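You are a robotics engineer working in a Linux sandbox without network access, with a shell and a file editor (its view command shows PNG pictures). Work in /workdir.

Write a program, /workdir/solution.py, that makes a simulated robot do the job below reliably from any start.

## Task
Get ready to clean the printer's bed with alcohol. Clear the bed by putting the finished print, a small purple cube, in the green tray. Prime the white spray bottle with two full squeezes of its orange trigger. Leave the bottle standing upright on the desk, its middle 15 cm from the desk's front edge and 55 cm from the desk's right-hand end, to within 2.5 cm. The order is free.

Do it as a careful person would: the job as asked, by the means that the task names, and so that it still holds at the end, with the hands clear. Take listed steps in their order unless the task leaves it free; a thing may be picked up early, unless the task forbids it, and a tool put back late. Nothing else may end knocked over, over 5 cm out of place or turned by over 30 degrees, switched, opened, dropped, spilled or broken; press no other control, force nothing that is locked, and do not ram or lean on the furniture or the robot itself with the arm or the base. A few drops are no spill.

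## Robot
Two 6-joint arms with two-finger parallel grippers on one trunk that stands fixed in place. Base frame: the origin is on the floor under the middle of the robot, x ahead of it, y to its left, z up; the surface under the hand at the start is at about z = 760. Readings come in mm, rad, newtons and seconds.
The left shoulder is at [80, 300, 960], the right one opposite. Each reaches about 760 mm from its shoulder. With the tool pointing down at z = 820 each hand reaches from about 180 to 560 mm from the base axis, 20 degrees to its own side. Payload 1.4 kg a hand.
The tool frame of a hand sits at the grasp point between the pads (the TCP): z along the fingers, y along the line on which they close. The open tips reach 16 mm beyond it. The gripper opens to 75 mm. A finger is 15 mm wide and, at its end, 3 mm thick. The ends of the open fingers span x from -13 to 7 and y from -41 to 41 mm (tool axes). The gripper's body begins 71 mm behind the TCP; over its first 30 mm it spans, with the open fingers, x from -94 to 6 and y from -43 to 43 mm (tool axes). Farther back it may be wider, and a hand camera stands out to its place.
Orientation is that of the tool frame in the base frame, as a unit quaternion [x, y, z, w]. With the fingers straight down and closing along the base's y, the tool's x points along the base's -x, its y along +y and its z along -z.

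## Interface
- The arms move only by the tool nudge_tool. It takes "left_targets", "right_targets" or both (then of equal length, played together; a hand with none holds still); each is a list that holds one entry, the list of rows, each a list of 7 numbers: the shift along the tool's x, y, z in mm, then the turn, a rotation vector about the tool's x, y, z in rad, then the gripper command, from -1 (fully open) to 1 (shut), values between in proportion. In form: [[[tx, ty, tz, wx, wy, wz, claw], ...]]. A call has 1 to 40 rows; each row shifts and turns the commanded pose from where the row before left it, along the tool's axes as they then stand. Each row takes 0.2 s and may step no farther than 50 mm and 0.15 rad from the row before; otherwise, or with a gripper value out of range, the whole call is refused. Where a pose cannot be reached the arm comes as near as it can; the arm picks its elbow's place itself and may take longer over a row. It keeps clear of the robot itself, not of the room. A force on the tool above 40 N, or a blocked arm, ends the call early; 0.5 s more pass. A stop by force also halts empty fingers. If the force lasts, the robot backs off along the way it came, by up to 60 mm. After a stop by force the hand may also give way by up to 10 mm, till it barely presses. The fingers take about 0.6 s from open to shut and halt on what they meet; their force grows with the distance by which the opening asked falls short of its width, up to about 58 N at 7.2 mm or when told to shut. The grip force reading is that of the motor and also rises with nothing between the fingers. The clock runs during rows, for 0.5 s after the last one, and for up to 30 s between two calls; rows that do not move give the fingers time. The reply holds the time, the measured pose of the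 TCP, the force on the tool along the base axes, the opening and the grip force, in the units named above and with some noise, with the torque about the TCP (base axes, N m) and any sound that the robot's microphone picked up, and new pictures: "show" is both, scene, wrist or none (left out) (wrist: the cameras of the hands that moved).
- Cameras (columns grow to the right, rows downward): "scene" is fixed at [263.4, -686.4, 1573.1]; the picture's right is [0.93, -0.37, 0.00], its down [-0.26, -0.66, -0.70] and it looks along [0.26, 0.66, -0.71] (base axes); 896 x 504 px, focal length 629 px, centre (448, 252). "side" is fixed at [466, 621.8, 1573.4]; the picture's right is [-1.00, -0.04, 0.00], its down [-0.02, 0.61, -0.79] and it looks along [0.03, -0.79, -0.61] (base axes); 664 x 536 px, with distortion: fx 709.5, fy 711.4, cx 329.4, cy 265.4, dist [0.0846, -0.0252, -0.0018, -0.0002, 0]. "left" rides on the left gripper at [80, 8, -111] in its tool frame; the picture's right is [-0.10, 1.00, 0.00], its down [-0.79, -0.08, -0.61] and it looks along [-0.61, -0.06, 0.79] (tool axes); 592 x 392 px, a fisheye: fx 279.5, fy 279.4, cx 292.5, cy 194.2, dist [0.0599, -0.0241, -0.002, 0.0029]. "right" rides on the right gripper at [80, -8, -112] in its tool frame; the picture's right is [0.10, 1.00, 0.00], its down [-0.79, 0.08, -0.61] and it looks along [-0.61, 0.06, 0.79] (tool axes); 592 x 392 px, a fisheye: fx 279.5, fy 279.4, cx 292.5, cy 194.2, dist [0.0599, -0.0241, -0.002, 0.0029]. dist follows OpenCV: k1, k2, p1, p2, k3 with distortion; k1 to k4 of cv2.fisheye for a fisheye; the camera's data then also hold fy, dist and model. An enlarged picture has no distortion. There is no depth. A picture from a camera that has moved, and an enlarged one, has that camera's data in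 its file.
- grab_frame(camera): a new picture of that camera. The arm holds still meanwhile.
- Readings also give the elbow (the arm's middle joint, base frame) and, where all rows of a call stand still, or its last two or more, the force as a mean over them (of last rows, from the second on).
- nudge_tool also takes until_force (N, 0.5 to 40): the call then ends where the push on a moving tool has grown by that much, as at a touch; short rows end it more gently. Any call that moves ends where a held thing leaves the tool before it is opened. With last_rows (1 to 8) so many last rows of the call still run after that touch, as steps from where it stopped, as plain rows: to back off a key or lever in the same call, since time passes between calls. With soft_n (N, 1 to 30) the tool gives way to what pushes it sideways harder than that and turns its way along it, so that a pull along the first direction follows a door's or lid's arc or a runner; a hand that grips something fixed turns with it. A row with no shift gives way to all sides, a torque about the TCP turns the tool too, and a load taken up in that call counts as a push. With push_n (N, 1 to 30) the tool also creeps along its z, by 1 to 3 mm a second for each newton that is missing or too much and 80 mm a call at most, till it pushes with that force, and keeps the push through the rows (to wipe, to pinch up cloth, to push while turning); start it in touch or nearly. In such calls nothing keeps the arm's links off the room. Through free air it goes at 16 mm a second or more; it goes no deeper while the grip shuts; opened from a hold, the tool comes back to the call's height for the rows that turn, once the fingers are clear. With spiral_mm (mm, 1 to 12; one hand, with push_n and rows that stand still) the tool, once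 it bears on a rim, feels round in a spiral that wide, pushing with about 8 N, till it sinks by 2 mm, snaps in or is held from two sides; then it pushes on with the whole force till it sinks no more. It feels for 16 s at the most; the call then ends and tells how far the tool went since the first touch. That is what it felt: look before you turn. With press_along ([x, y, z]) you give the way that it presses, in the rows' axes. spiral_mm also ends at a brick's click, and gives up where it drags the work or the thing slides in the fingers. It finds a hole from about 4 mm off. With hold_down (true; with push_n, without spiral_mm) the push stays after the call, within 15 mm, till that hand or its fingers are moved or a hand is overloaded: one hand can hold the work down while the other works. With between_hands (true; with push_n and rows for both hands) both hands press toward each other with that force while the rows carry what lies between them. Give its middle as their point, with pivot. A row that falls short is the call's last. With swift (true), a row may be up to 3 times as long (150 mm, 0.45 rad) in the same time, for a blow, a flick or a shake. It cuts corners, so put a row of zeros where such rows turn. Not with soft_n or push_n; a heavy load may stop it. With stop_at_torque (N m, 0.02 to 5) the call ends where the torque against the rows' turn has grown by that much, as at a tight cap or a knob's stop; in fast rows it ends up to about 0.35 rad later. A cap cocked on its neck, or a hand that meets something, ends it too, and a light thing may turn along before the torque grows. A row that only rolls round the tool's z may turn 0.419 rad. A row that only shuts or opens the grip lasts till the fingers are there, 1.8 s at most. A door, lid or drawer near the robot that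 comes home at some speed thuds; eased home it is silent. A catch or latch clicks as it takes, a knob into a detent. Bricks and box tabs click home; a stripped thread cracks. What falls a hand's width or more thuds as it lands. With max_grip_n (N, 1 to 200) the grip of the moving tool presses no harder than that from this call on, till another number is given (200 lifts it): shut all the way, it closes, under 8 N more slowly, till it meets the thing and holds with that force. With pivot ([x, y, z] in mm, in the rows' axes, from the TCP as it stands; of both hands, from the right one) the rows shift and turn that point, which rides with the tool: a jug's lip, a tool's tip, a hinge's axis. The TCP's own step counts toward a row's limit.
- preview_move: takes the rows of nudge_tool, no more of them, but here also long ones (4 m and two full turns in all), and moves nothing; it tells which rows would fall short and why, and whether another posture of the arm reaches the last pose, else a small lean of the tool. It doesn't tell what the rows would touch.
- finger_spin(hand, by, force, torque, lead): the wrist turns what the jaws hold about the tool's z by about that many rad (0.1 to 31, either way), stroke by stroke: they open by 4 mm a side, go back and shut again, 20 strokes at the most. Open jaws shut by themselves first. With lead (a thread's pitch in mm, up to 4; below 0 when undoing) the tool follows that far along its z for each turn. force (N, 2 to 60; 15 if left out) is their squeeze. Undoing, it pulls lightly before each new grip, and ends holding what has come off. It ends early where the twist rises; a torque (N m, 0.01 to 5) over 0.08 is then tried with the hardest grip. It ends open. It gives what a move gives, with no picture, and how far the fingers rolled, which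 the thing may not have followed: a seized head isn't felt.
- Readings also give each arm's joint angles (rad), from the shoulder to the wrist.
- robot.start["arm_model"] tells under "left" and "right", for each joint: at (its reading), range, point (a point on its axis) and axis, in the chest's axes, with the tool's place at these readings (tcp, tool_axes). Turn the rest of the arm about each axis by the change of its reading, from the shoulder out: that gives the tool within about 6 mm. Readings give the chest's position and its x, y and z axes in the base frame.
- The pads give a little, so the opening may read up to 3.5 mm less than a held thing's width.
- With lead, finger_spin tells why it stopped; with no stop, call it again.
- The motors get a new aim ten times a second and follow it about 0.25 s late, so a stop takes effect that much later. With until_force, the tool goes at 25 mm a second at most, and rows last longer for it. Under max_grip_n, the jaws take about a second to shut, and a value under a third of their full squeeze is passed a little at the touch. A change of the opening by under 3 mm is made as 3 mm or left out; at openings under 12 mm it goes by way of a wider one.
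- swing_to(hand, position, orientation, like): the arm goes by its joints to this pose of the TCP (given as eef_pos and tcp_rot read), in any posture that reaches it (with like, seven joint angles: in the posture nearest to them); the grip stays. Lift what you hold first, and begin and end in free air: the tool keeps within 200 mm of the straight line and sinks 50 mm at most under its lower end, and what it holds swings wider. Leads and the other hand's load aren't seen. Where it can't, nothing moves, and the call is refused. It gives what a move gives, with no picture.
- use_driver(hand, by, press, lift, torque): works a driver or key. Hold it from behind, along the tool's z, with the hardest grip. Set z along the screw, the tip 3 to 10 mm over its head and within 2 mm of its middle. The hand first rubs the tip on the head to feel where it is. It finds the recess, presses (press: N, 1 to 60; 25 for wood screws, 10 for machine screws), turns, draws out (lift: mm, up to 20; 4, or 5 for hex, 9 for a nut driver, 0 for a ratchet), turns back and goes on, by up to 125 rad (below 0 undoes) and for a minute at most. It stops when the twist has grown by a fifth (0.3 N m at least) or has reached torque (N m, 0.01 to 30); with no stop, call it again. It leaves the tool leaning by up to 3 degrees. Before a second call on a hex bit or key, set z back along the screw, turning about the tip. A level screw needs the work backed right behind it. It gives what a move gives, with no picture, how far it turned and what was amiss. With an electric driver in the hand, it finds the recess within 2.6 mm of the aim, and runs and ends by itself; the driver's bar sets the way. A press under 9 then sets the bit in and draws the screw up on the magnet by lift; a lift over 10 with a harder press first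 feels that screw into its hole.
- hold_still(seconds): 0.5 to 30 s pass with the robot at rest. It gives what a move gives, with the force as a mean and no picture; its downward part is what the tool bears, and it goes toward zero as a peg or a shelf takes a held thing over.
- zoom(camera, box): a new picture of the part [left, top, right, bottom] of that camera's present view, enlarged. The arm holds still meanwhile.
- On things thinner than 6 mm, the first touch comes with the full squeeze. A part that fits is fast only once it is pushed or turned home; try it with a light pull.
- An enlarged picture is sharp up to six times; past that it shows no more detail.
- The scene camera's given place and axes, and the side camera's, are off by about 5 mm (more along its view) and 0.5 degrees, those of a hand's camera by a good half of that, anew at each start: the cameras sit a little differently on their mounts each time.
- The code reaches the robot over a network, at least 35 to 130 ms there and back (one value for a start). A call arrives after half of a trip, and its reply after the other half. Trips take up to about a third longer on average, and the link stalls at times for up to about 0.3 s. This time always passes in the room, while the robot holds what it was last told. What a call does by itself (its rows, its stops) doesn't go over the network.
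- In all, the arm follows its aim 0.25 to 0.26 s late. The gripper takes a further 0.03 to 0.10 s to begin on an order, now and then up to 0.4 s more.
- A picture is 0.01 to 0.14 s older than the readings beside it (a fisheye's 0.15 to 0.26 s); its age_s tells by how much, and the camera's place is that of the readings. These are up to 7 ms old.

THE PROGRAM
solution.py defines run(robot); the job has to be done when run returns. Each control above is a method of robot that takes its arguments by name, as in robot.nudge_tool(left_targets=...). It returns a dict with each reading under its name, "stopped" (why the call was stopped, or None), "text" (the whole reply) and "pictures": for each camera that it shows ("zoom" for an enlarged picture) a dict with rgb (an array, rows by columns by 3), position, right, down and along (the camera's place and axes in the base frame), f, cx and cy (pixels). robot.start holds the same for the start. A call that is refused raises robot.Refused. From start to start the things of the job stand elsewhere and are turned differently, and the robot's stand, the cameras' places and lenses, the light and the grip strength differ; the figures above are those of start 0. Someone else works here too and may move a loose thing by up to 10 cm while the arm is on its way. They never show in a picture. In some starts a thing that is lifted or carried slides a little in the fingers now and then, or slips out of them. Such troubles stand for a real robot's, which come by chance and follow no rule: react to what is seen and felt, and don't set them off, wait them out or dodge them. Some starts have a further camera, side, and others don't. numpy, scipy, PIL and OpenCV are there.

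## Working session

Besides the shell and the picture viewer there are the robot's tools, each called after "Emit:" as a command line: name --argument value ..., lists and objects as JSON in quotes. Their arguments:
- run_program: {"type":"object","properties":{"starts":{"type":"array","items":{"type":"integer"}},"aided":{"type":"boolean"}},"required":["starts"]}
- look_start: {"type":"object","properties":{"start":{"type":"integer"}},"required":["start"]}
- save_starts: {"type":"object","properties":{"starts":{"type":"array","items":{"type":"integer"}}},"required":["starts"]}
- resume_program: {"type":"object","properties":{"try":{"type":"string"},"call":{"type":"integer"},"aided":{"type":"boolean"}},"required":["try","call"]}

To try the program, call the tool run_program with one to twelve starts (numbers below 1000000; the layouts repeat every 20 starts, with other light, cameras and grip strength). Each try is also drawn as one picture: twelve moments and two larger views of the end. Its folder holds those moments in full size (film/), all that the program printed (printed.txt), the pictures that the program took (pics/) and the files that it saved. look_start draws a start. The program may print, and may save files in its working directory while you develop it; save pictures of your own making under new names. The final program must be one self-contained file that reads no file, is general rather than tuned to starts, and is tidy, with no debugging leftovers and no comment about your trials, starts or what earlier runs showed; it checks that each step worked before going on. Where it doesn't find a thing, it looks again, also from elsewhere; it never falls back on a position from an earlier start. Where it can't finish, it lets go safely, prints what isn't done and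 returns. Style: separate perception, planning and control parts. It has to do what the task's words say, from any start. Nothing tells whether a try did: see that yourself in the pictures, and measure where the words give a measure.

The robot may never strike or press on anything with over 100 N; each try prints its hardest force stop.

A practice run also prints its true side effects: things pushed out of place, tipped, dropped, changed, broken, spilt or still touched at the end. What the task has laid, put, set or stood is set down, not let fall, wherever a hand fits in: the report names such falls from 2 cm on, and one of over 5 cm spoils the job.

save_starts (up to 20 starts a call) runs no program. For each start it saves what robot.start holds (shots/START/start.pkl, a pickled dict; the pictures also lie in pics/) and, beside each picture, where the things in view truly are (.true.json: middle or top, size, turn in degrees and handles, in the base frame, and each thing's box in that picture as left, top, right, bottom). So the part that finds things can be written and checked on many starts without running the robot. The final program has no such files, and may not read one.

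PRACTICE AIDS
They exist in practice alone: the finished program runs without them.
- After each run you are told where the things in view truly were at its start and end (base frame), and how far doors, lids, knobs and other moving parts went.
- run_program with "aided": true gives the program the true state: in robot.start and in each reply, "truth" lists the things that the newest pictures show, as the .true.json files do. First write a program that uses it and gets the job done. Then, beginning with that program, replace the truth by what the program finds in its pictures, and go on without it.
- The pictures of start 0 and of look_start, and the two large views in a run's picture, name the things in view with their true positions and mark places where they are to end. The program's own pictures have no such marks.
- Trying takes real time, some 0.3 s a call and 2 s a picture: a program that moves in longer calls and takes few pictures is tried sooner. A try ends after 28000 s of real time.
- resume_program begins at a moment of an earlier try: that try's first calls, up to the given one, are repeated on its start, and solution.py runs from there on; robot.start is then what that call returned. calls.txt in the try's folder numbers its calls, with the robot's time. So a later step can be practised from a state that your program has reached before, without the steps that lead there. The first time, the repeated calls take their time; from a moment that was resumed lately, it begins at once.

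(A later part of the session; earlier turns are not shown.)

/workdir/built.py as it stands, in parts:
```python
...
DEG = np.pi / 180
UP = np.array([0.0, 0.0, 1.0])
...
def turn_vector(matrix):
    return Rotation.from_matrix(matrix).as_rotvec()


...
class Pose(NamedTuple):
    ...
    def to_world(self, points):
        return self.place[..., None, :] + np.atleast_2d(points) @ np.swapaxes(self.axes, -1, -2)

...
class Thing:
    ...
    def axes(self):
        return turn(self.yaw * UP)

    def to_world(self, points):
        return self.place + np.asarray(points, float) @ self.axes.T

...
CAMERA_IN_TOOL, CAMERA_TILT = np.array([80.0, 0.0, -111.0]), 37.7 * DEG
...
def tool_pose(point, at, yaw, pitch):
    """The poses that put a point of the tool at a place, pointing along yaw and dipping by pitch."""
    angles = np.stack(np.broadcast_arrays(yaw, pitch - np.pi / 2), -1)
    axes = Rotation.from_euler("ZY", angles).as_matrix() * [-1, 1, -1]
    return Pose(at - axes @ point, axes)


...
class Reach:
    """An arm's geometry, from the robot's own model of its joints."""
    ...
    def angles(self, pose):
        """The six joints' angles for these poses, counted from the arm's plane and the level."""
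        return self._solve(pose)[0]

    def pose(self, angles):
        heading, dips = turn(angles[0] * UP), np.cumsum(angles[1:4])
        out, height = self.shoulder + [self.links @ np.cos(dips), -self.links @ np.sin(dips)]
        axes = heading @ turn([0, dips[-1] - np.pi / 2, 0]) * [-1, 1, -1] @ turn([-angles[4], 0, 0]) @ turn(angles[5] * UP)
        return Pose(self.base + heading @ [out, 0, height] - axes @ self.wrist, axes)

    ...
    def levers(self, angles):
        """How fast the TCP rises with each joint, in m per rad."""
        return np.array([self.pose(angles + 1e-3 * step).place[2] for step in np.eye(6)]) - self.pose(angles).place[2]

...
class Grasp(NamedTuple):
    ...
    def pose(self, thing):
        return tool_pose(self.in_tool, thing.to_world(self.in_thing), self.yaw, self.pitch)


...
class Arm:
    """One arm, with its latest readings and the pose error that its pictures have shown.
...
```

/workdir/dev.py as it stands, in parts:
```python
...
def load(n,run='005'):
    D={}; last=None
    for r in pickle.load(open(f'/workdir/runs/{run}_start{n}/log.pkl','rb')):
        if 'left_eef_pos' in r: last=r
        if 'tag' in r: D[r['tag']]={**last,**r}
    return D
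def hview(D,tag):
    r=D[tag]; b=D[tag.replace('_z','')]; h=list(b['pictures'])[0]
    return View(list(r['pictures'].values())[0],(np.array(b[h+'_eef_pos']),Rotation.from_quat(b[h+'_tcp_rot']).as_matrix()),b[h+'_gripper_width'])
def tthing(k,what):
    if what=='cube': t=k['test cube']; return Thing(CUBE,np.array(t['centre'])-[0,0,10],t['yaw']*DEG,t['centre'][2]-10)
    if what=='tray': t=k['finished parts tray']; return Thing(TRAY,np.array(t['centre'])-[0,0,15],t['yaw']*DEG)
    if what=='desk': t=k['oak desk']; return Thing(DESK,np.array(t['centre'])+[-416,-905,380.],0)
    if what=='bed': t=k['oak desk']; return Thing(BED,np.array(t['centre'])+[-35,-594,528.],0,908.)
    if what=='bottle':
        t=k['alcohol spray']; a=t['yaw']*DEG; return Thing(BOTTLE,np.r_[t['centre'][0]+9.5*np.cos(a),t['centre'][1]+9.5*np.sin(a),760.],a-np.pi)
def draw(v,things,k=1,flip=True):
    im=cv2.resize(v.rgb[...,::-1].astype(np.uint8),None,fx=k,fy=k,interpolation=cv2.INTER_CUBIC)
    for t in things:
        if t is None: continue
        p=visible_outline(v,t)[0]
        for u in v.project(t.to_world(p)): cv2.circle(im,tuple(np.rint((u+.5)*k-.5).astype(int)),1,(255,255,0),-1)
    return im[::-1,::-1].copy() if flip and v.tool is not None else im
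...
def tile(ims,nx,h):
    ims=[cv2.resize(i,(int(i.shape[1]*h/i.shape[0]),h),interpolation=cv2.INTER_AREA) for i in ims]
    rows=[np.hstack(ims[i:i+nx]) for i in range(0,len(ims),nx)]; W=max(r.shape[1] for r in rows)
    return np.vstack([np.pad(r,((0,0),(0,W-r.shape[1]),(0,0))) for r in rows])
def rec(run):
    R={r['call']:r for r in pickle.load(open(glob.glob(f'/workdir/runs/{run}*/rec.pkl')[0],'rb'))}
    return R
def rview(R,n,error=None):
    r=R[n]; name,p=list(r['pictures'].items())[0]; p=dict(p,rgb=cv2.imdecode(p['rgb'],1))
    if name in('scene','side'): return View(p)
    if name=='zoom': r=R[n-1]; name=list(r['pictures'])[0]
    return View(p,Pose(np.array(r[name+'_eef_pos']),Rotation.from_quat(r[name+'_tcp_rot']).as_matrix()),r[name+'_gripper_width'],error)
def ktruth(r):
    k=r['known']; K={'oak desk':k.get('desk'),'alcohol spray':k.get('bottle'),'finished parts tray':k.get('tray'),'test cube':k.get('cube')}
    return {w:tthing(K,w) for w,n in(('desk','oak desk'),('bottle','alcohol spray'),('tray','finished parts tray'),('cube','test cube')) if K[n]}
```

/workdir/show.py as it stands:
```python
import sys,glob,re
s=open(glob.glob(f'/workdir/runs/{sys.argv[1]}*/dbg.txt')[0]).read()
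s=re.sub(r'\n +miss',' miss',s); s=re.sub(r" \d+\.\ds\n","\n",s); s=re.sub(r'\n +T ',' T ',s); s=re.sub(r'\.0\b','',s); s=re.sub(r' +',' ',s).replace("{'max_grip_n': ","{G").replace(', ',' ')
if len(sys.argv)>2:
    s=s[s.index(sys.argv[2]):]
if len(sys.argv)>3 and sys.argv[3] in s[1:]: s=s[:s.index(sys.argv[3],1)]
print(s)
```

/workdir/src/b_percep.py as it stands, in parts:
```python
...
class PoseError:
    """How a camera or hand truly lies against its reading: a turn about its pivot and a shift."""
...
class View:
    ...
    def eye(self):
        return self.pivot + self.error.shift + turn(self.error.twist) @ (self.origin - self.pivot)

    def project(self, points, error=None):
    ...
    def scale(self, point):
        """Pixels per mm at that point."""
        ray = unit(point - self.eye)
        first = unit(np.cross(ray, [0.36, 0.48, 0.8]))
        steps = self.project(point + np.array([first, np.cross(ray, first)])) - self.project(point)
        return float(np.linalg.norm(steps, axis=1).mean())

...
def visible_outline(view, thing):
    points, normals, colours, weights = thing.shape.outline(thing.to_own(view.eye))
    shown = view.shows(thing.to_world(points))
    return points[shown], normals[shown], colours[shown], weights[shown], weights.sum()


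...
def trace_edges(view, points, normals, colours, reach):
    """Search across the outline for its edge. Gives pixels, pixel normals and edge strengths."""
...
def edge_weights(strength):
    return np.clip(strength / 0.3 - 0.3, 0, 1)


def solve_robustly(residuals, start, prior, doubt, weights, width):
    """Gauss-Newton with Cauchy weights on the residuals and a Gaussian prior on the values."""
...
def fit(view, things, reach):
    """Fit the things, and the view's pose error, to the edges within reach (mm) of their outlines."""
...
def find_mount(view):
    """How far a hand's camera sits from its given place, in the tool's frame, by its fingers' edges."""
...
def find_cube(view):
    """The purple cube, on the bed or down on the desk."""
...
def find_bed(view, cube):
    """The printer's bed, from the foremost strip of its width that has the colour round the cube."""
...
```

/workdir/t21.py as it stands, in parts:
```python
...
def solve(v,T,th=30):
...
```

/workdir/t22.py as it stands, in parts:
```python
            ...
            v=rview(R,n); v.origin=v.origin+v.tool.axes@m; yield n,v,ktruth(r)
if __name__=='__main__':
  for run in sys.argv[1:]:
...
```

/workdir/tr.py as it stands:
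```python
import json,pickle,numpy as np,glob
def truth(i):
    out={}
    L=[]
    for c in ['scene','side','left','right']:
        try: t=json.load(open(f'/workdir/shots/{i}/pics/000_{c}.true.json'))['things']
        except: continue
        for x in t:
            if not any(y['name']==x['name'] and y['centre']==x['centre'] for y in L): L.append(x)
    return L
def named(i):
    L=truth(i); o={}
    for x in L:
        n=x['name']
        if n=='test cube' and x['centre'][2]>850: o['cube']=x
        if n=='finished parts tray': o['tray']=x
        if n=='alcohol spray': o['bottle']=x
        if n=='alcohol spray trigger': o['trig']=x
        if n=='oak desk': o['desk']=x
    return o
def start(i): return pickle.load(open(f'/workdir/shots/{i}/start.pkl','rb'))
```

```bash
cd /workdir && nproc && cat > t25.py <<'EOF'
# per-picture 6-DoF truth error of the hands
from dev import *
import tr,sys,pickle
from multiprocessing import Pool
def pnp(v,things,x0,reaches=(1,.7,.45,.25,.12,.06,.06),reach=14):
    x=x0.copy(); doubt=np.r_[[6*DEG]*3,[25]*3]
    E=lambda x:PoseError(x[:3],x[3:])
    for share in reaches:
        v.error=E(x); W=[];TR=[];tot=0;names=[]
        for nm,t in things.items():
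            p,n,c,w,total=visible_outline(v,t)
            if len(p)<10: continue
            if nm in('bed','desk'): w=w*0.5
            wd=t.to_world(p); sc=v.scale(wd.mean(0)); px=max(3,reach*share*sc)
            f,nn,s=trace_edges(v,wd,n@t.axes.T,c,px); W.append(wd); tot+=w.sum(); names.append(nm)
            TR.append((f,nn,w*edge_weights(s),np.full(len(p),max(.6,px/5,.35*sc))))
        if not W: return None
        W=np.vstack(W); tg,ac,w,wi=(np.concatenate(c) for c in zip(*TR))
        res=lambda x:((v.project(W,E(x))-tg)*ac).sum(1)
        x=solve_robustly(res,x,x0,doubt,w,wi)
    r=res(x); m=(w*(abs(r)<2*wi)).sum()/tot
    J=np.array([(res(x+1e-4*d*e)-r)/(1e-4*d) for d,e in zip(doubt,np.eye(6))]).T
    H=J.T@((w/(1+(r/wi)**2)/(2*wi)**2)[:,None]*J)
    return x,m,H,names
def do(run):
    R=rec(run); S=tr.start(int(run.split('start')[1])); out=[]
    class Rb: start=S
    arms={h:Arm(Rb,h) for h in('left','right')}; last={h:[np.zeros(6)] for h in arms}
    for n,r in R.items():
        h=list(r.get('pictures') or [None])[0]
        if h not in arms: continue
        v=rview(R,n); 
        if arms[h].mount is None: arms[h].mount=find_mount(v)
        if arms[h].mount is not None: v.origin=v.origin+v.tool.axes@arms[h].mount
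        v.most_twist=20*DEG
        T=ktruth(r); T['bed']=tthing({'oak desk':r['known']['desk']},'bed')
        if 'cube' in T and (T['cube'].place[2]>915 or 790<T['cube'].place[2]<900 or (r['right_gripper_width']<25 and r['right_gripper_width']>15)): del T['cube']
        inits=last[h][-2:]
        for nm,f in(('tray',find_tray),('cube',find_cube)) if h=='right' else (('bottle',find_bottle),):
            v.error=PoseError(last[h][-1][:3],last[h][-1][5]*UP); t=f(v)
            if t and nm in T: inits=inits+[np.r_[v.error.twist,v.error.shift+T[nm].place-t.place]]
        c=[p for p in(pnp(v,T,x) for x in inits) if p]
        if not c: continue
        x,m,H,names=max(c,key=lambda p:p[1])
        if m>0.55:
            last[h].append(x); out.append(dict(n=n,h=h,x=x,m=m,H=H,names=names,tool=v.tool,q=arms[h].reach.angles(v.tool)))
    pickle.dump(out,open(f'runs/{run}/pnp.pkl','wb')); return run,out
if __name__=='__main__':
    for run,out in Pool(4).map(do,sys.argv[1:]):
        print(run,len(out))
EOF
time OMP_NUM_THREADS=1 python t25.py 013_start{5,6,7,8,9,10} 012_start{1,3,4}
cat > t26.py <<'EOF'
from dev import *
import sys
np.set_printoptions(suppress=True,precision=1,linewidth=200)
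for o in pickle.load(open(f'runs/{sys.argv[1]}/pnp.pkl','rb')):
    sd=np.sqrt(np.diag(np.linalg.inv(o['H']+np.diag(1/np.r_[[6*DEG]*3,[25]*3]**2))))
    if sd[3:].max()<4: print(o['n'],o['h'][0],o['tool'].place.round(),'p%.0f'%np.degrees(np.arcsin(-o['tool'].axes[2,2])),o['x'][:3]/DEG,o['x'][3:],'m%.2f'%o['m'],''.join(n[:2] for n in o['names']))
EOF
python t26.py 013_start8 | awk 'NR%2==0' | head -40
```

```text
2
013_start5 18
013_start6 19
013_start7 30
013_start8 82
013_start9 25
013_start10 21
012_start1 34
012_start3 25
012_start4 23
7 r [ 397. -149. 1026.] p75 [-2.6 11.   2.2] [  4.1 -21.5  -5.7] m0.71 debotrcube
12 r [ 403. -173. 1026.] p75 [-1.9 11.7  2.4] [  4.9 -16.4  -7.1] m0.72 detrcube
16 r [ 355. -185. 1011.] p65 [-2.7 10.4  2.2] [  0.6 -15.6 -16. ] m0.85 debotrcube
21 r [722. -73. 993.] p19 [-4.4  9.9  2.1] [  3.7 -13.7 -49.7] m0.82 bocube
24 r [ 599. -120. 1015.] p42 [-2.8 10.   2.7] [ -1.3 -13.6 -36.9] m0.78 bocube
31 r [ 400. -151. 1041.] p74 [-2.5 10.5  2.4] [  2.5 -18.8  -9.1] m0.77 debotrcube
35 r [673. -91. 994.] p31 [-3.7 10.1  2.5] [  0.7 -13.4 -43.5] m0.81 bocube
40 r [ 431. -189. 1093.] p64 [-2.  10.8  2.6] [  0.9 -11.1 -16.9] m0.75 debotrcube
44 r [ 500.  -87. 1045.] p51 [-3.1  9.4  3.2] [  2.8 -22.9 -33.2] m0.78 debotrcube
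47 r [ 644.  -93. 1012.] p34 [-3.6  9.9  2.7] [  1.1 -13.3 -41. ] m0.78 bocube
54 r [ 393. -149. 1030.] p76 [-2.6 10.8  2.2] [  3.5 -21.6  -6.9] m0.62 debotrcube
59 r [ 403. -172. 1029.] p75 [-2.  11.7  2.5] [  5.1 -16.2  -7.2] m0.77 detrcube
64 r [ 608. -128. 1019.] p45 [-2.3 10.   3. ] [ -4.3 -13.9 -36.3] m0.76 bocube
68 r [ 608. -128. 1019.] p45 [-2.2  9.9  3.1] [ -4.2 -14.3 -36.5] m0.76 bocube
73 r [ 598. -140. 1004.] p36 [-2.7  9.3  2.7] [  5.2 -10.2 -34.1] m0.80 bocube
77 r [ 417. -162. 1029.] p75 [-2.1 11.5  2.2] [  4.7 -17.7  -7.5] m0.79 detrcube
82 r [ 402. -174. 1023.] p76 [-1.6 11.6  2.3] [  4.2 -16.   -5.9] m0.78 detrbe
87 r [ 356. -184. 1009.] p66 [-2.4 10.5  2.2] [  0.8 -16.2 -14.8] m0.83 debotrcube
90 r [ 682.  -86. 1012.] p25 [-3.9  9.9  2.5] [  5.1 -12.4 -46.3] m0.79 bocube
93 r [ 601. -120. 1020.] p48 [-2.1 10.   3.2] [ -7.4 -16.4 -37.4] m0.76 bocube
99 r [ 670. -101.  991.] p34 [-3.2 10.7  2.5] [ -5.4 -14.1 -47.5] m0.80 bocube
105 r [ 375. -162. 1064.] p70 [-2.7 10.7  2.5] [  3.1 -18.1 -11.8] m0.81 debotrcube
109 r [ 607. -104. 1021.] p45 [-3.  10.3  2.7] [ -8.3 -16.5 -38.7] m0.73 bocube
114 r [ 614. -135. 1026.] p45 [-2.   9.9  3.1] [ -7.5 -14.6 -39.9] m0.75 bocube
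119 r [ 598. -140. 1011.] p35 [-2.   6.4  2.6] [ 16.4  -8.4 -14. ] m0.83 bocube
124 r [ 417. -138. 1032.] p74 [-2.9 10.   2.3] [  4.1 -19.6 -10.7] m0.80 debotrcube
128 r [ 595. -112. 1014.] p43 [-2.9 10.   2.8] [ -0.7 -14.1 -35.1] m0.78 bocube
133 r [ 614. -135. 1021.] p46 [-2.4 10.5  2.7] [ -8.9 -14.4 -39.2] m0.76 bocube
138 r [ 601. -138. 1009.] p36 [-1.9  6.1  2.5] [ 15.1  -8.2 -12.2] m0.82 bocube
143 r [ 411. -136. 1031.] p75 [-2.9 10.2  2.5] [  5.1 -20.5  -9.1] m0.75 debotrcube
147 r [ 647.  -99. 1014.] p33 [-3.6 10.   2.7] [  1.6 -12.9 -41.4] m0.78 bocube
152 r [ 616. -137. 1023.] p45 [-2.3 10.   2.6] [ -8.6 -14.9 -36.7] m0.77 bocube
157 r [ 600. -141.  999.] p36 [-1.8  6.   2.5] [ 16.5  -9.2 -11.6] m0.82 bocube
164 r [ 414. -135. 1029.] p75 [-3.  10.1  2.3] [  4.9 -19.9  -9.6] m0.76 debotrcube
167 r [ 650. -100. 1014.] p33 [-3.5 10.   2.7] [  1.1 -12.7 -41.9] m0.80 bocube
172 r [ 615. -136. 1019.] p46 [-2. 10.  3.] [ -7.  -14.3 -37.9] m0.75 bocube
178 r [ 669. -102.  989.] p36 [-3.7 12.5  2.3] [ -9.8 -19.5 -58. ] m0.82 bocube
184 l [531.  46. 916.] p4 [ 5.6  0.3 -0.8] [ 6.7  7.2 -7.2] m0.62 bocube
188 l [585.  46. 919.] p3 [ 5.8  0.2 -0.8] [ 5.7  3.  -6.2] m0.60 bocube
209 l [526.  57. 911.] p3 [ 5.5 -0.1 -0.2] [ 6.2  5.5 -8.2] m0.58 bocube
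real	2m47.792s
user	5m30.674s
sys	0m1.260s
```

```bash
cd /workdir && cat > t27.py <<'EOF'
from dev import *
import sys,tr
np.set_printoptions(suppress=True,precision=1,linewidth=200)
S=tr.start(0); RE={h:Reach(S['arm_model'][h],np.array(S['chest position'])) for h in('left','right')}
def jac(re,q):
    p=re.pose(q); J=[]
    for e in np.eye(6):
        p2=re.pose(q+1e-4*e); J.append(np.r_[turn_vector(p2.axes@p.axes.T),p2.place-p.place]/1e-4)
    return np.array(J).T
def data(run): return pickle.load(open(f'runs/{run}/pnp.pkl','rb'))
P0=np.diag(1/np.r_[[6*DEG]*3,[25]*3]**2)
if __name__=='__main__':
    run=sys.argv[1]; R=rec(run)
    for o in data(run):
        if o['h']!=sys.argv[2] or not int(sys.argv[3])<=o['n']<=int(sys.argv[4]): continue
        J=jac(RE[o['h']],o['q']); H=o['H']
        d=np.linalg.solve(J.T@H@J+np.eye(6)/(3*DEG)**2,J.T@H@o['x'])
        r=R[o['n']]; prev=R[o['n']-1]
        print(o['n'],o['tool'].place.round(),'q',(o['q']/DEG).round(),'x',o['x'][:3]/DEG,o['x'][3:].round(),'d',d/DEG,'age',r['pictures'][o['h']].get('age_s'),'mv',(np.array(r[o['h']+'_eef_pos'])-prev[o['h']+'_eef_pos']).round() if o['h']+'_eef_pos' in prev else '')
EOF
python t27.py 013_start8 right 90 145; python - <<'EOF'
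from dev import *
R=rec('013_start8')
for n in (99,100,101,102): print(n,R[n]['right_joint angles'],R[n]['right_elbow'],R[n]['right_wrist_force'],R[n]['text'][:100])
EOF
```

```text
90 [ 682.  -86. 1012.] q [ 20. -45.  43.  27.  -4.   1.] x [-3.9  9.9  2.5] [  5. -12. -46.] d [ -2.    8.  -11.5  13.7   4.   -2.1] age 0.166 mv [ 0. -0.  0.]
92 [ 601. -120. 1019.] q [ 19. -46.  29.  66.  -3.   3.] x [-2.2 10.   3.1] [ -8. -16. -37.] d [-2.5  7.1 -8.6 11.   4.8 -3.4] age 0.18 mv [-0. -0. -1.]
93 [ 601. -120. 1020.] q [ 19. -46.  29.  66.  -3.   3.] x [-2.1 10.   3.2] [ -7. -16. -37.] d [-2.6  7.2 -8.7 11.   5.  -3.5] age 0.162 mv [ 0. -0.  0.]
97 [ 602. -138. 1025.] q [ 18. -63.  63.  35.  -4.   2.] x [-2.2  7.1  2.6] [ 13.  -8. -18.] d [ -2.2   7.5 -11.9  11.4   4.   -2.6] age 0.187 mv [2. 0. 7.]
99 [ 670. -101.  991.] q [ 17. -42.  35.  41.   4.  -4.] x [-3.2 10.7  2.5] [ -5. -14. -48.] d [ -1.9   8.4 -11.9  14.6   3.7  -2.4] age 0.161 mv [-2. -1. -6.]
101 [ 692.  -93. 1006.] q [ 17. -35.  23.  44.   4.  -5.] x [-4.1 13.9  2.5] [-22. -21. -79.] d [-2.   3.5  1.1 10.   4.  -2.1] age 0.186 mv [-1. -2. -1.]
105 [ 375. -162. 1064.] q [ 24. -80.  60.  90.  -2.   3.] x [-2.7 10.7  2.5] [  3. -18. -12.] d [-3.9  8.1 -8.2 10.3  3.7 -5.3] age 0.184 mv [-2. -1. -3.]
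107 [ 375. -162. 1064.] q [ 24. -80.  60.  90.  -2.   3.] x [-2.7 10.7  2.5] [  3. -18. -12.] d [-3.9  8.2 -8.4 10.4  3.7 -5.3] age 0.174 mv 
109 [ 607. -104. 1021.] q [ 21. -46.  29.  62.  -4.   2.] x [-3.  10.3  2.7] [ -8. -17. -39.] d [-2.2  7.2 -9.2 12.   4.2 -3. ] age 0.176 mv [-2. -1. -8.]
110 [ 607. -104. 1021.] q [ 21. -46.  29.  62.  -4.   2.] x [-2.5  9.7  3.2] [ -7. -17. -38.] d [-2.5  6.7 -7.8 10.5  5.  -3.4] age 0.187 mv [0. 0. 0.]
114 [ 614. -135. 1026.] q [ 17. -47.  29.  63.  -3.   3.] x [-2.   9.9  3.1] [ -7. -15. -40.] d [-2.3  7.  -8.  10.5  4.8 -3.2] age 0.169 mv [ 0. -0.  0.]
115 [ 614. -135. 1026.] q [ 17. -47.  29.  63.  -3.   3.] x [-2.  10.   3.1] [ -7. -15. -40.] d [-2.3  7.  -8.1 10.6  4.8 -3.2] age 0.184 mv [0. 0. 0.]
119 [ 598. -140. 1011.] q [ 18. -63.  65.  33.  -4.   2.] x [-2.   6.4  2.6] [ 16.  -8. -14.] d [ -2.3   7.7 -12.6  11.2   4.   -2.8] age 0.179 mv [ 1. -1.  2.]
121 [ 667. -100.  993.] q [ 18. -41.  34.  43.   0.  -1.] x [-3.6 11.8  2.2] [ -7. -19. -54.] d [ -2.2   8.5 -11.3  15.    3.7  -2.4] age 0.166 mv [-2. -0. -9.]
124 [ 417. -138. 1032.] q [ 24. -66.  48.  92.  -1.   3.] x [-2.9 10.   2.3] [  4. -20. -11.] d [ -3.3   8.3 -10.   11.1   2.8  -4.9] age 0.182 mv [ 0.  0. -0.]
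126 [ 417. -138. 1032.] q [ 24. -66.  48.  92.  -1.   3.] x [-2.8  9.9  2.3] [  4. -20. -11.] d [-3.4  8.2 -9.8 11.   2.8 -5. ] age 0.169 mv 
128 [ 595. -112. 1014.] q [ 20. -55.  48.  50.  -4.   1.] x [-2.9 10.   2.8] [ -1. -14. -35.] d [ -2.4   7.8 -10.3  12.4   4.4  -3. ] age 0.185 mv [ 0. -0.  0.]
129 [ 596. -112. 1014.] q [ 20. -55.  47.  50.  -4.   1.] x [-2.9 10.   2.7] [ -1. -15. -35.] d [ -2.4   7.6 -10.1  12.4   4.3  -3. ] age 0.166 mv [ 0.  0. -0.]
133 [ 614. -135. 1021.] q [ 17. -47.  30.  62.  -3.   2.] x [-2.4 10.5  2.7] [ -9. -14. -39.] d [-2.1  7.7 -9.9 12.4  4.  -2.9] age 0.175 mv [-1. -0. -7.]
134 [ 615. -134. 1024.] q [ 17. -47.  30.  62.  -3.   2.] x [-2.4 10.1  2.7] [ -8. -14. -37.] d [-2.   7.5 -9.9 12.2  3.9 -2.9] age 0.166 mv [1. 0. 3.]
138 [ 601. -138. 1009.] q [ 18. -62.  64.  34.  -4.   2.] x [-1.9  6.1  2.5] [ 15.  -8. -12.] d [ -2.2   7.4 -12.3  11.1   3.9  -2.7] age 0.158 mv [2. 1. 6.]
140 [ 667. -101.  985.] q [ 18. -40.  34.  43.   1.  -1.] x [-3.4 11.3  2.2] [ -7. -19. -50.] d [ -2.2   8.5 -11.7  14.8   3.8  -2.4] age 0.168 mv [ -4.  -1. -18.]
143 [ 411. -136. 1031.] q [ 25. -66.  49.  92.  -0.   3.] x [-2.9 10.2  2.5] [  5. -21.  -9.] d [ -3.6   8.4 -10.3  11.4   2.9  -5.3] age 0.157 mv [ 0. -0.  0.]
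145 [ 411. -136. 1031.] q [ 25. -66.  49.  92.  -0.   3.] x [-2.8 10.2  2.5] [  5. -21.  -9.] d [ -3.6   8.4 -10.2  11.3   3.   -5.4] age 0.187 mv 
99 [0.3, 0.845, 0.0, 0.857, 0.468, 1.492, -0.065] [268.1, -235.9, 1135.1] [-12.4, -2.9, -3.2] t: 127.8
left_eef_pos: [328.6, 270.6, 1060.4]
left_tcp_rot: [-0.001, 0.939, -0.002, 0.344]
left_wris
100 [0.307, 0.995, 0.0, 0.553, 0.574, 1.503, -0.075] [289.9, -226.9, 1103.9] [-13.8, -4.8, -3.0] t: 129.2
left_eef_pos: [328.6, 270.6, 1060.4]
left_tcp_rot: [-0.001, 0.939, -0.002, 0.344]
left_wris
101 [0.305, 0.956, 0.0, 0.635, 0.52, 1.504, -0.082] [285.1, -229.0, 1112.1] [-12.1, -3.9, -7.7] t: 130.5
left_eef_pos: [328.5, 270.6, 1060.3]
left_tcp_rot: [-0.001, 0.939, -0.002, 0.344]
left_wris
102 [0.305, 0.974, 0.0, 0.667, 0.541, 1.504, -0.08] [286.9, -228.0, 1108.0] [11.4, 3.2, 3.5] t: 131.5
left_eef_pos: [328.5, 270.6, 1060.3]
left_tcp_rot: [-0.001, 0.939, -0.002, 0.344]
left_wris
```

```bash
cd /workdir && cat > t28.py <<'EOF'
from t27 import *
from scipy.optimize import least_squares
def err(re,q,d):
    p,p2=re.pose(q),re.pose(q+d); return np.r_[turn_vector(p2.axes@p.axes.T),p2.place-p.place]
def fitarm(D,h,grav=False):
    re=RE[h]; Ls=[np.linalg.cholesky(np.linalg.inv(np.linalg.inv(o['H']+P0/100)+np.diag(np.r_[[.15*DEG]*3,[1]*3]**2))).T for o in D]
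    def pred(o,v):
        d=v[:6].copy()
        if grav: d=d+v[9]*re.levers(o['q'])*[0,1,0,0,0,0]+v[10]*re.levers(o['q'])*[0,0,1,0,0,0]+v[11]*re.levers(o['q'])*[0,0,0,1,0,0]
        e=err(re,o['q'],d); w=o['tool'].axes@v[6:9]
        return e+np.r_[w,np.cross(w,-o['tool'].axes@CAMERA_IN_TOOL)]
    def res(v): return np.concatenate([L@(pred(o,v)-o['x']) for o,L in zip(D,Ls)]+[v[:6]/(8*DEG),v[6:9]/(.3*DEG),v[9:]/.1])
    s=least_squares(res,np.zeros(12),loss='soft_l1',f_scale=2.0)
    E=np.array([pred(o,s.x)-o['x'] for o in D]); return s.x,E
if __name__=='__main__':
  out={}
  for f in sorted(glob.glob('runs/*/pnp.pkl')):
    run=f.split('/')[1]
    for h in 'right','left':
        D=[o for o in data(run) if o['h']==h and np.sqrt(np.diag(np.linalg.inv(o['H']+P0)))[3:].max()<5]
        if len(D)<3: continue
        D=D[::1+len(D)//25]
        v,E=fitarm(D,h); out[run,h]=v
        X=np.array([o['x'] for o in D]); nom=RE[h].angles(tool_pose(np.zeros(3),np.array([400,300*np.sign(RE[h].base[1]),885.]),0,90*DEG))
        e=err(RE[h],nom,v[:6])
        print(run,h[0],len(D),'d',v[:6]/DEG,'rms',np.sqrt(np.median(E**2,0))*np.r_[[57.3]*3,1,1,1],'const',np.sqrt(np.median((X-X.mean(0))**2,0))*np.r_[[57.3]*3,1,1,1],'home',e[:3]/DEG,e[3:].round())
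  pickle.dump(out,open('offs.pkl','wb'))
EOF
time python t28.py
```

```text
012_start1 r 19 d [ 0.5  1.1 -1.4  1.8 -1.2 -1.9] rms [0.1 0.1 0.1 1.  1.3 0.7] const [0.1 0.2 0.5 0.8 1.5 2.5] home [-1.1  1.5  2.4] [-2. -2.  0.]
012_start1 l 15 d [-0.4 -1.   1.  -0.3 -0.8  2.2] rms [0.4 0.3 1.1 1.2 0.5 1.6] const [0.6 0.2 0.9 1.2 1.3 0.8] home [-0.8 -0.3 -2.6] [-3. -3.  2.]
012_start3 r 14 d [-0.4  1.2 -1.3  1.6 -0.  -0.2] rms [0.1 0.1 0.  0.8 0.7 0.7] const [0.2 0.1 0.2 0.9 0.4 1.6] home [-0.   1.5 -0.2] [-1. -2. -1.]
012_start3 l 11 d [ 1.8  1.1 -0.6  1.6 -2.3  0.8] rms [0.3 0.3 0.6 1.4 0.9 0.4] const [0.9 0.6 0.8 3.2 0.9 1.8] home [-2.4  2.   1. ] [-5.  4. -2.]
012_start4 r 13 d [-0.1  1.2 -1.7  2.1 -0.4  2. ] rms [0.1 0.2 0.2 0.7 1.4 0.7] const [0.6 0.3 0.2 1.1 1.1 2.4] home [-0.5  1.6 -2.1] [-1. -0.  1.]
012_start4 l 10 d [ 1.6  2.4 -2.2  3.  -2.   3.4] rms [0.5 0.4 1.  1.6 2.1 1.1] const [1.2 0.5 0.4 2.4 1.6 2. ] home [-2.1  3.1 -1.8] [-4.  6. -3.]
013_start10 r 12 d [-0.5  0.2 -0.3  0.8  1.4 -2. ] rms [0.1 0.1 0.1 1.1 0.8 0.6] const [0.4 0.3 0.1 0.9 1.  0.9] home [1.4 0.7 1.5] [-2. -1.  0.]
013_start10 l 9 d [-0.8 -1.3  0.8  0.1  1.1  0.7] rms [0.3 0.2 0.8 0.7 0.3 1. ] const [0.1 0.2 0.4 0.8 0.8 0.7] home [ 1.1 -0.4 -1.5] [-3. -1.  5.]
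013_start5 r 12 d [-0.5 -1.2  1.2 -0.9  1.4  0.2] rms [0.2 0.2 0.1 1.2 0.4 1.7] const [0.3 0.2 0.1 1.6 1.4 0.9] home [ 1.4 -0.9 -0.7] [-1.  1.  2.]
013_start5 l 6 d [-0.1  1.1 -1.   1.7  1.9  1. ] rms [0.3 0.7 0.7 2.  1.6 1.9] const [0.5 0.5 0.8 2.2 1.9 1.1] home [ 1.9  1.8 -1.1] [-3.  6. -1.]
013_start6 r 12 d [ 0.5  0.9 -1.3  1.6 -1.8  1.8] rms [0.2 0.1 0.2 0.6 0.8 0.9] const [0.3 0.5 0.4 0.6 1.2 1.8] home [-1.8  1.1 -1.3] [-1. -1.  1.]
013_start6 l 7 d [ 1.5  2.3 -2.1  2.4 -1.7  0.5] rms [0.4 0.7 1.8 3.4 1.1 2.4] const [0.7 0.7 1.4 5.1 1.1 3. ] home [-1.7  2.5  1. ] [-2.  4. -4.]
013_start7 r 21 d [ 0.4 -1.4  2.  -1.7 -1.2  3.5] rms [0.2 0.3 0.1 1.2 1.2 1.3] const [0.7 0.5 0.3 2.4 0.9 2.3] home [-1.1 -1.1 -3.1] [-2.  2. -1.]
013_start7 l 9 d [ 1.2  0.1 -0.1  1.8 -0.9 -4.6] rms [0.4 0.4 1.  0.8 1.1 1.2] const [0.3 0.8 1.7 1.7 0.3 1.9] home [-0.9  1.8  5.8] [-7.  1.  2.]
013_start8 r 19 d [  0.6   7.6  -9.8  10.    1.1 -11. ] rms [0.3 0.2 0.2 4.2 0.9 1.8] const [ 0.4  0.1  0.1  2.7  2.2 13.9] home [ 1.8  7.7 11.5] [ 1. -2. -1.]
013_start8 l 7 d [ 0.7  1.1 -1.6  2.4 -0.3  4. ] rms [0.2 0.7 0.5 1.1 1.2 1.1] const [0.8 0.4 0.3 2.2 0.9 1.2] home [-0.4  2.  -3.3] [-3.  6.  1.]
013_start9 r 12 d [-0.3  0.6 -1.2  1.4  1.  -1.7] rms [0.  0.2 0.3 1.9 0.5 0.7] const [0.5 0.2 0.2 2.  0.9 0.9] home [1.1 0.7 1.4] [ 0. -0.  2.]
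013_start9 l 13 d [ 1.5  1.2 -1.6  3.  -0.9 -0.1] rms [0.4 0.7 1.3 1.9 1.6 1.1] const [0.8 0.5 1.3 3.5 1.3 2.2] home [-0.9  2.5  1.6] [-5.  6.  1.]
real	0m8.060s
user	0m8.134s
sys	0m0.088s
```

```bash
cd /workdir && sed -i 's|def res(v): return np.concatenate(\[L@(pred(o,v)-o\[.x.\]) for o,L in zip(D,Ls)\]|soft=lambda r:np.sign(r)*np.sqrt(8*(np.sqrt(1+r*r/4)-1))\n    def res(v): return np.concatenate([soft(L@(pred(o,v)-o["x"])) for o,L in zip(D,Ls)]|; s|,loss=.soft_l1.,f_scale=2.0||' t28.py && sed -i "s|print(run,h\[0\],len(D),'d',v\[:6\]/DEG,|print(run[4:],h[0],'d',v[:6]/DEG,'mt',v[6:9]/DEG,|; s|'const',np.sqrt(np.median((X-X.mean(0))\*\*2,0))\*np.r_\[\[57.3\]\*3,1,1,1\],||" t28.py && python t28.py
```

```text
start1 r d [ 0.5  1.1 -1.4  1.8 -1.2 -2. ] mt [ 0.   0.3 -0.6] rms [0.1 0.1 0.1 1.  1.3 0.7] home [-1.1  1.5  2.5] [-2. -2.  0.]
start1 l d [-0.3 -1.2  1.4 -0.8 -0.6  1.5] mt [ 0.1 -1.5 -0.8] rms [0.3 0.2 1.2 1.2 0.8 1.2] home [-0.6 -0.6 -1.8] [-3. -2.  1.]
start3 r d [-0.4  1.2 -1.3  1.6 -0.  -0.2] mt [-0.1  0.2  0.2] rms [0.1 0.1 0.  0.8 0.7 0.7] home [-0.   1.5 -0.2] [-1. -2. -1.]
start3 l d [ 2.   1.  -0.4  1.4 -3.3  0.3] mt [ 0.7 -0.2 -0.8] rms [0.3 0.3 0.7 1.3 0.8 0.5] home [-3.4  1.9  1.8] [-5.  2. -3.]
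start4 r d [-0.1  1.2 -1.7  2.1 -0.4  2.1] mt [-0.1  0.2  0.4] rms [0.1 0.2 0.2 0.7 1.4 0.6] home [-0.5  1.6 -2.2] [-1. -0.  1.]
start4 l d [ 1.6  2.4 -2.2  3.  -2.2  3.5] mt [ 0.5 -0.1 -0.1] rms [0.5 0.4 1.  1.6 2.1 1.1] home [-2.3  3.  -1.8] [-4.  6. -3.]
start10 r d [-0.5  0.2 -0.3  0.8  1.4 -2. ] mt [ 0.  -0.3 -0.1] rms [0.1 0.1 0.1 1.1 0.8 0.6] home [1.4 0.7 1.5] [-2. -1.  0.]
start10 l d [-0.8 -1.4  1.  -0.2  1.2  0.7] mt [ 0.4 -1.3 -0.4] rms [0.2 0.2 0.8 0.6 0.3 0.8] home [ 1.2 -0.6 -1.4] [-3. -1.  4.]
start5 r d [-0.5 -1.2  1.2 -0.9  1.4  0.2] mt [ 0.1 -0.2  0.1] rms [0.2 0.2 0.1 1.2 0.4 1.7] home [ 1.4 -0.9 -0.7] [-1.  1.  2.]
start5 l d [-0.1  1.  -0.9  1.5  1.8  1.1] mt [ 0.1 -0.7  0.4] rms [0.3 0.8 0.7 2.  1.7 1.8] home [ 1.8  1.7 -1.2] [-3.  6. -1.]
start6 r d [ 0.5  0.9 -1.3  1.6 -1.8  1.8] mt [ 0.3  0.3 -0.2] rms [0.2 0.1 0.3 0.6 0.8 0.9] home [-1.8  1.1 -1.3] [-1. -1.  1.]
start6 l d [ 1.5  2.3 -2.1  2.4 -1.7  0.5] mt [ 0.1 -0.1 -0. ] rms [0.4 0.7 1.8 3.4 1.1 2.4] home [-1.7  2.5  1. ] [-2.  4. -4.]
start7 r d [ 0.4 -1.4  2.1 -1.8 -1.2  3.5] mt [-0.  -1.2 -0.1] rms [0.2 0.3 0.1 1.2 1.2 1.4] home [-1.1 -1.2 -3.1] [-2.  2. -1.]
start7 l d [ 1.2 -0.   0.1  1.5 -0.9 -4.7] mt [ 0.4 -1.  -0.6] rms [0.4 0.5 1.  0.9 1.3 1.1] home [-0.9  1.6  6. ] [-7.  1.  1.]
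start8 r d [ -1.    7.7 -10.   10.7   1.4  -5.2] mt [-0.9  1.8  2.7] rms [0.4 0.4 0.4 4.5 2.6 1.6] home [1.8 8.3 4.1] [-2. -6.  0.]
start8 l d [ 0.7  1.1 -1.5  2.3 -0.4  4. ] mt [ 0.3 -0.6  0.2] rms [0.2 0.8 0.5 1.1 1.2 1. ] home [-0.5  1.9 -3.3] [-3.  6.  1.]
start9 r d [-0.3  0.6 -1.2  1.4  1.1 -1.7] mt [-0.4  0.   0.3] rms [0.  0.2 0.3 1.9 0.5 0.7] home [1.1 0.7 1.4] [ 0. -0.  2.]
start9 l d [ 1.3  1.2 -1.6  2.8 -1.1  1. ] mt [ 0.2 -0.8  0.7] rms [0.4 0.7 1.2 2.  1.5 1.1] home [-1.1  2.3  0.4] [-4.  5.  1.]
```

```bash
cd /workdir && python - <<'EOF'
from dev import *
np.set_printoptions(suppress=True,precision=1,linewidth=200)
for f in sorted(glob.glob('runs/01[23]*/rec.pkl')):
    run=f.split('/')[1]; R=rec(run); o={'left':[],'right':[]}
    for n,r in R.items():
        h=list(r.get('pictures') or [None])[0]
        if h in o and n-1 in R and h+'_eef_pos' in R[n-1] and not R[n-1].get('pictures'): o[h].append(np.linalg.norm(np.array(r[h+'_eef_pos'])-R[n-1][h+'_eef_pos']))
    F=max(np.linalg.norm(r[h+'_wrist_force']) for r in R.values() for h in o if h+'_wrist_force' in r)
    print(run,'maxF %.0f'%F,*[f'{h[0]} {np.sort(v)[::-1][:7]}' for h,v in o.items()])
EOF
python show.py 013_start7 "== inspect_cube" "== prime" | sed 's/ sag ([^)]*)//' | cut -c1-180 | head -48
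```

```text
012_start1 maxF 16 l [0.5 0.5 0.4 0.3 0.2 0.2 0.2] r [2.2 0.8 0.8 0.4 0.3 0.2 0.1]
012_start3 maxF 16 l [0.5 0.4 0.3 0.3 0.1 0.1 0.1] r [0.9 0.7 0.5 0.3 0.3 0.2 0.1]
012_start4 maxF 15 l [0.6 0.5 0.4 0.4 0.2 0.2 0.1] r [1.1 1.  0.9 0.6 0.4 0.4 0.2]
013_start10 maxF 15 l [0.7 0.6 0.5 0.2 0.1 0.1 0.1] r [0.9 0.3 0.2 0.2 0.2 0.2 0.1]
013_start5 maxF 14 l [1.2 0.6 0.5 0.1 0.1 0.1 0. ] r [0.3 0.2 0.2 0.2 0.1 0.1 0.1]
013_start6 maxF 12 l [0.8 0.5 0.5 0.3 0.3 0.2 0.1] r [0.3 0.2 0.2 0.2 0.1 0.1 0.1]
013_start7 maxF 12 l [0.9 0.8 0.6 0.5 0.5 0.3 0.1] r [1.4 1.3 0.5 0.4 0.4 0.3 0.2]
013_start8 maxF 16 l [1.  0.5 0.4 0.4 0.2 0.1 0.1] r [20.8 18.4 13.4 10.3  9.   8.3  7.6]
013_start9 maxF 17 l [1.  0.8 0.6 0.5 0.2 0.1 0.1] r [0.5 0.4 0.3 0.2 0.2 0.1 0.1]
== inspect_cube
== search
 [9] find_cube cube(631 -213 908) y39 m1.00 err(10 0 -0) y3 E(-0.9 -3.5 -2.3)2
 [9] plan_path (547 -226 1011) c172 m43
 10 21.3 r n9 d(143 -4 44) -> (546.7 -224.3 1011.6) y11 p58 F(-11 -1 -4) w75.1 g0.1 miss (-0.5 1.3 1.9) 
 [11] find_cube cube(625 -216 908) y37 m1.00 err(4 -3 -0) y1 E(0.4 -2.6 -2.3)6
 [11] fit cube(618 -218 908) y37 m1.00 err(-3 -5 -0) y1 | bed(712 -256 908) y0 m0.52 err(1 -7 0) y0 E(-0.5 0.7 -2.6)9
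== pick_cube
 [11] plan_cube_grasp (0 0 10) y32 p52
 [11] plan_path (615 -220 977) c29 m22
 12 24.6 r n6 d(64 20 -41) -> (614.2 -222.2 968.8) y35 p52 F(-10 -1 -3) w75.1 g0 T cube [708 -232 918] 131 tilt 0 miss (-0.9 -2.4 0.3) 
 [13] find_cube cube(713 -233 908) y41 m0.97 err(5 -1 0) y0 E(0.5 0.3 -2.4)8
 [13] track cube(713 -233 908) y41 m0.97 err(5 -1 0) y0 E(0.5 0.3 -2.4)8
!! SETBACK pick_cube the cube has moved as the hand came near
!! SETBACK clear_bed the cube has moved as the hand came near
== clear_bed
 14 26.4 r n2 d(0 0 0) -> (614.2 -222.2 968.9) y35 p52 F(-6 0 -2) w75.1 g0.1 {G200} 
== inspect_tray
 [14] plan_path (417 -228 1010) c31 m23
 15 29.4 r n11 d(-177 40 83) -> (418.4 -226.3 1000) y14 p80 F(7 1 2) w75.1 g0 miss (1.2 2 -2.2) 
 [16] find_tray tray(517 -207 760) y159 m0.99 err(-3 -2 0) y1 E(-0.5 -2.2 -2.3)2
 [17] shows_cube_in False
== inspect_cube
== search
 [18] find_cube cube(717 -228 908) y42 m1.00 err(9 4 -0) y1 E(-0.8 -3.1 -2.2)2
 [18] plan_path (616 -239 994) c56 m32
 19 34.6 r n11 d(196 -24 50) -> (615.7 -238.8 997.1) y9 p48 F(2 0 1) w75.1 g0.1 miss (-0.7 0.4 3.1) 
 [20] find_cube cube(715 -233 908) y40 m1.00 err(7 -1 -0) y-1 E(2.1 -3.2 -2.1)4
 [20] fit cube(711 -235 908) y39 m1.00 err(3 -3 -0) y-2 | bed(738 -252 908) y0 m0.41 err(27 -3 0) y0 E(1.6 -2 -2.9)6
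== pick_cube
 [20] plan_cube_grasp (0 0 10) y26 p22
 [20] plan_path (661 -239 989) (704 -238 974) c16 m38
 21 38.6 r n8 d(90 18 -10) -> (701.1 -238.4 965.1) y28 p26 F(-8 1 -2) w75.1 g0 miss (-3.4 -0.2 -3.4) 
 [22] track cube(726 -228 908) y45 m0.94 err(18 4 -0) y4 E(5.6 -5.9 -3.2)7
 23 40.7 r n3 d(15 8 -27) -> (720.8 -231.1 944.3) y29 p30 F(-12 0 -1) w75.1 g0 miss (1.3 0.3 1.7) 
 [24] again cube(717 -229 908) y41 m0.95 err(9 3 -0) y-0 E(5.9 -5.6 -3.2)8
 25 42.9 r n4 d(-10 -1 -18) -> (716.2 -231.6 934.4) y29 p28 F(5 0 2) w75.1 g0 miss (5.7 0.4 17.6) 
 26 44.2 r n3 d(-8 0 -34) -> (716.2 -232.4 932.1) y29 p28 F(-6 1 6) w75.1 g0.1 miss (5.7 -0.4 15.3) 
 27 45.4 r n3 d(-4 0 -14) -> (715.7 -232.2 931.4) y29 p28 F(0 0 9) w75.1 g0 miss (5.2 -0.2 14.6) 
 28 46.4 r n2 d(-2 2 -5) -> (715.6 -232.1 931) y29 p28 F(-4 -1 9) w75.1 g0 miss (5.1 -0.1 14.2) 
 29 51 r n3 d(0 0 0) -> (715.8 -231 930.5) y29 p28 F(1 0 9) w0 g0.1 {G25} T cube [701 -229 918] 138 tilt 0
 30 52.3 r n2 d(0 0 0) -> (715.8 -230.8 930.4) y29 p28 F(2 0 10) w74.4 g0 {G200} 
 31 53.7 r n4 d(2 0 60) -> (697.4 -231 931.1) y29 p35 F(-1 -1 -1) w74.4 g0.1 miss (-13.1 1 -35.7) 
!! SETBACK pick_cube the right hand did not get to its place
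!! SETBACK clear_bed the right hand did not get to its place
== clear_bed
 32 54.7 r n2 d(0 0 0) -> (697.5 -231.2 930.9) y29 p35 F(-4 0 -1) w74.4 g0 {G200} 
== inspect_tray
```

```bash
cd /workdir && cat > t29.py <<'EOF'
from dev import *
R=rec('013_start7'); ims=[]
for n in 11,20,22,24:
    v=rview(R,n,PoseError(np.array([-1,-2.5,-2.3])*DEG,4*UP)); c=find_cube(v); b=find_bed(v,c)
    c,b2=fit(v,[c,b],12.0); ims.append(draw(v,[c,b2],1.5)); print(b.place,b2.place,b2.match)
cv2.imwrite('pics/o.png',tile(ims,2,500))
EOF
python t29.py
```

```text
[ 722.83885367 -257.70821583  908.        ] [ 706.80239445 -256.55431866  907.996743  ] 0.5020663158028527
[ 708.68301527 -252.69836482  908.        ] [ 714.91581594 -250.42744322  908.10398595] 0.5553333200514317
[ 703.02148278 -193.68175186  908.        ] [ 754.41280613 -217.17002991  907.99351285] 0.4037836534173592
[ 709.6729182  -243.23150664  908.        ] [ 720.96177446 -241.20893607  908.06779298] 0.4417868573454362
```

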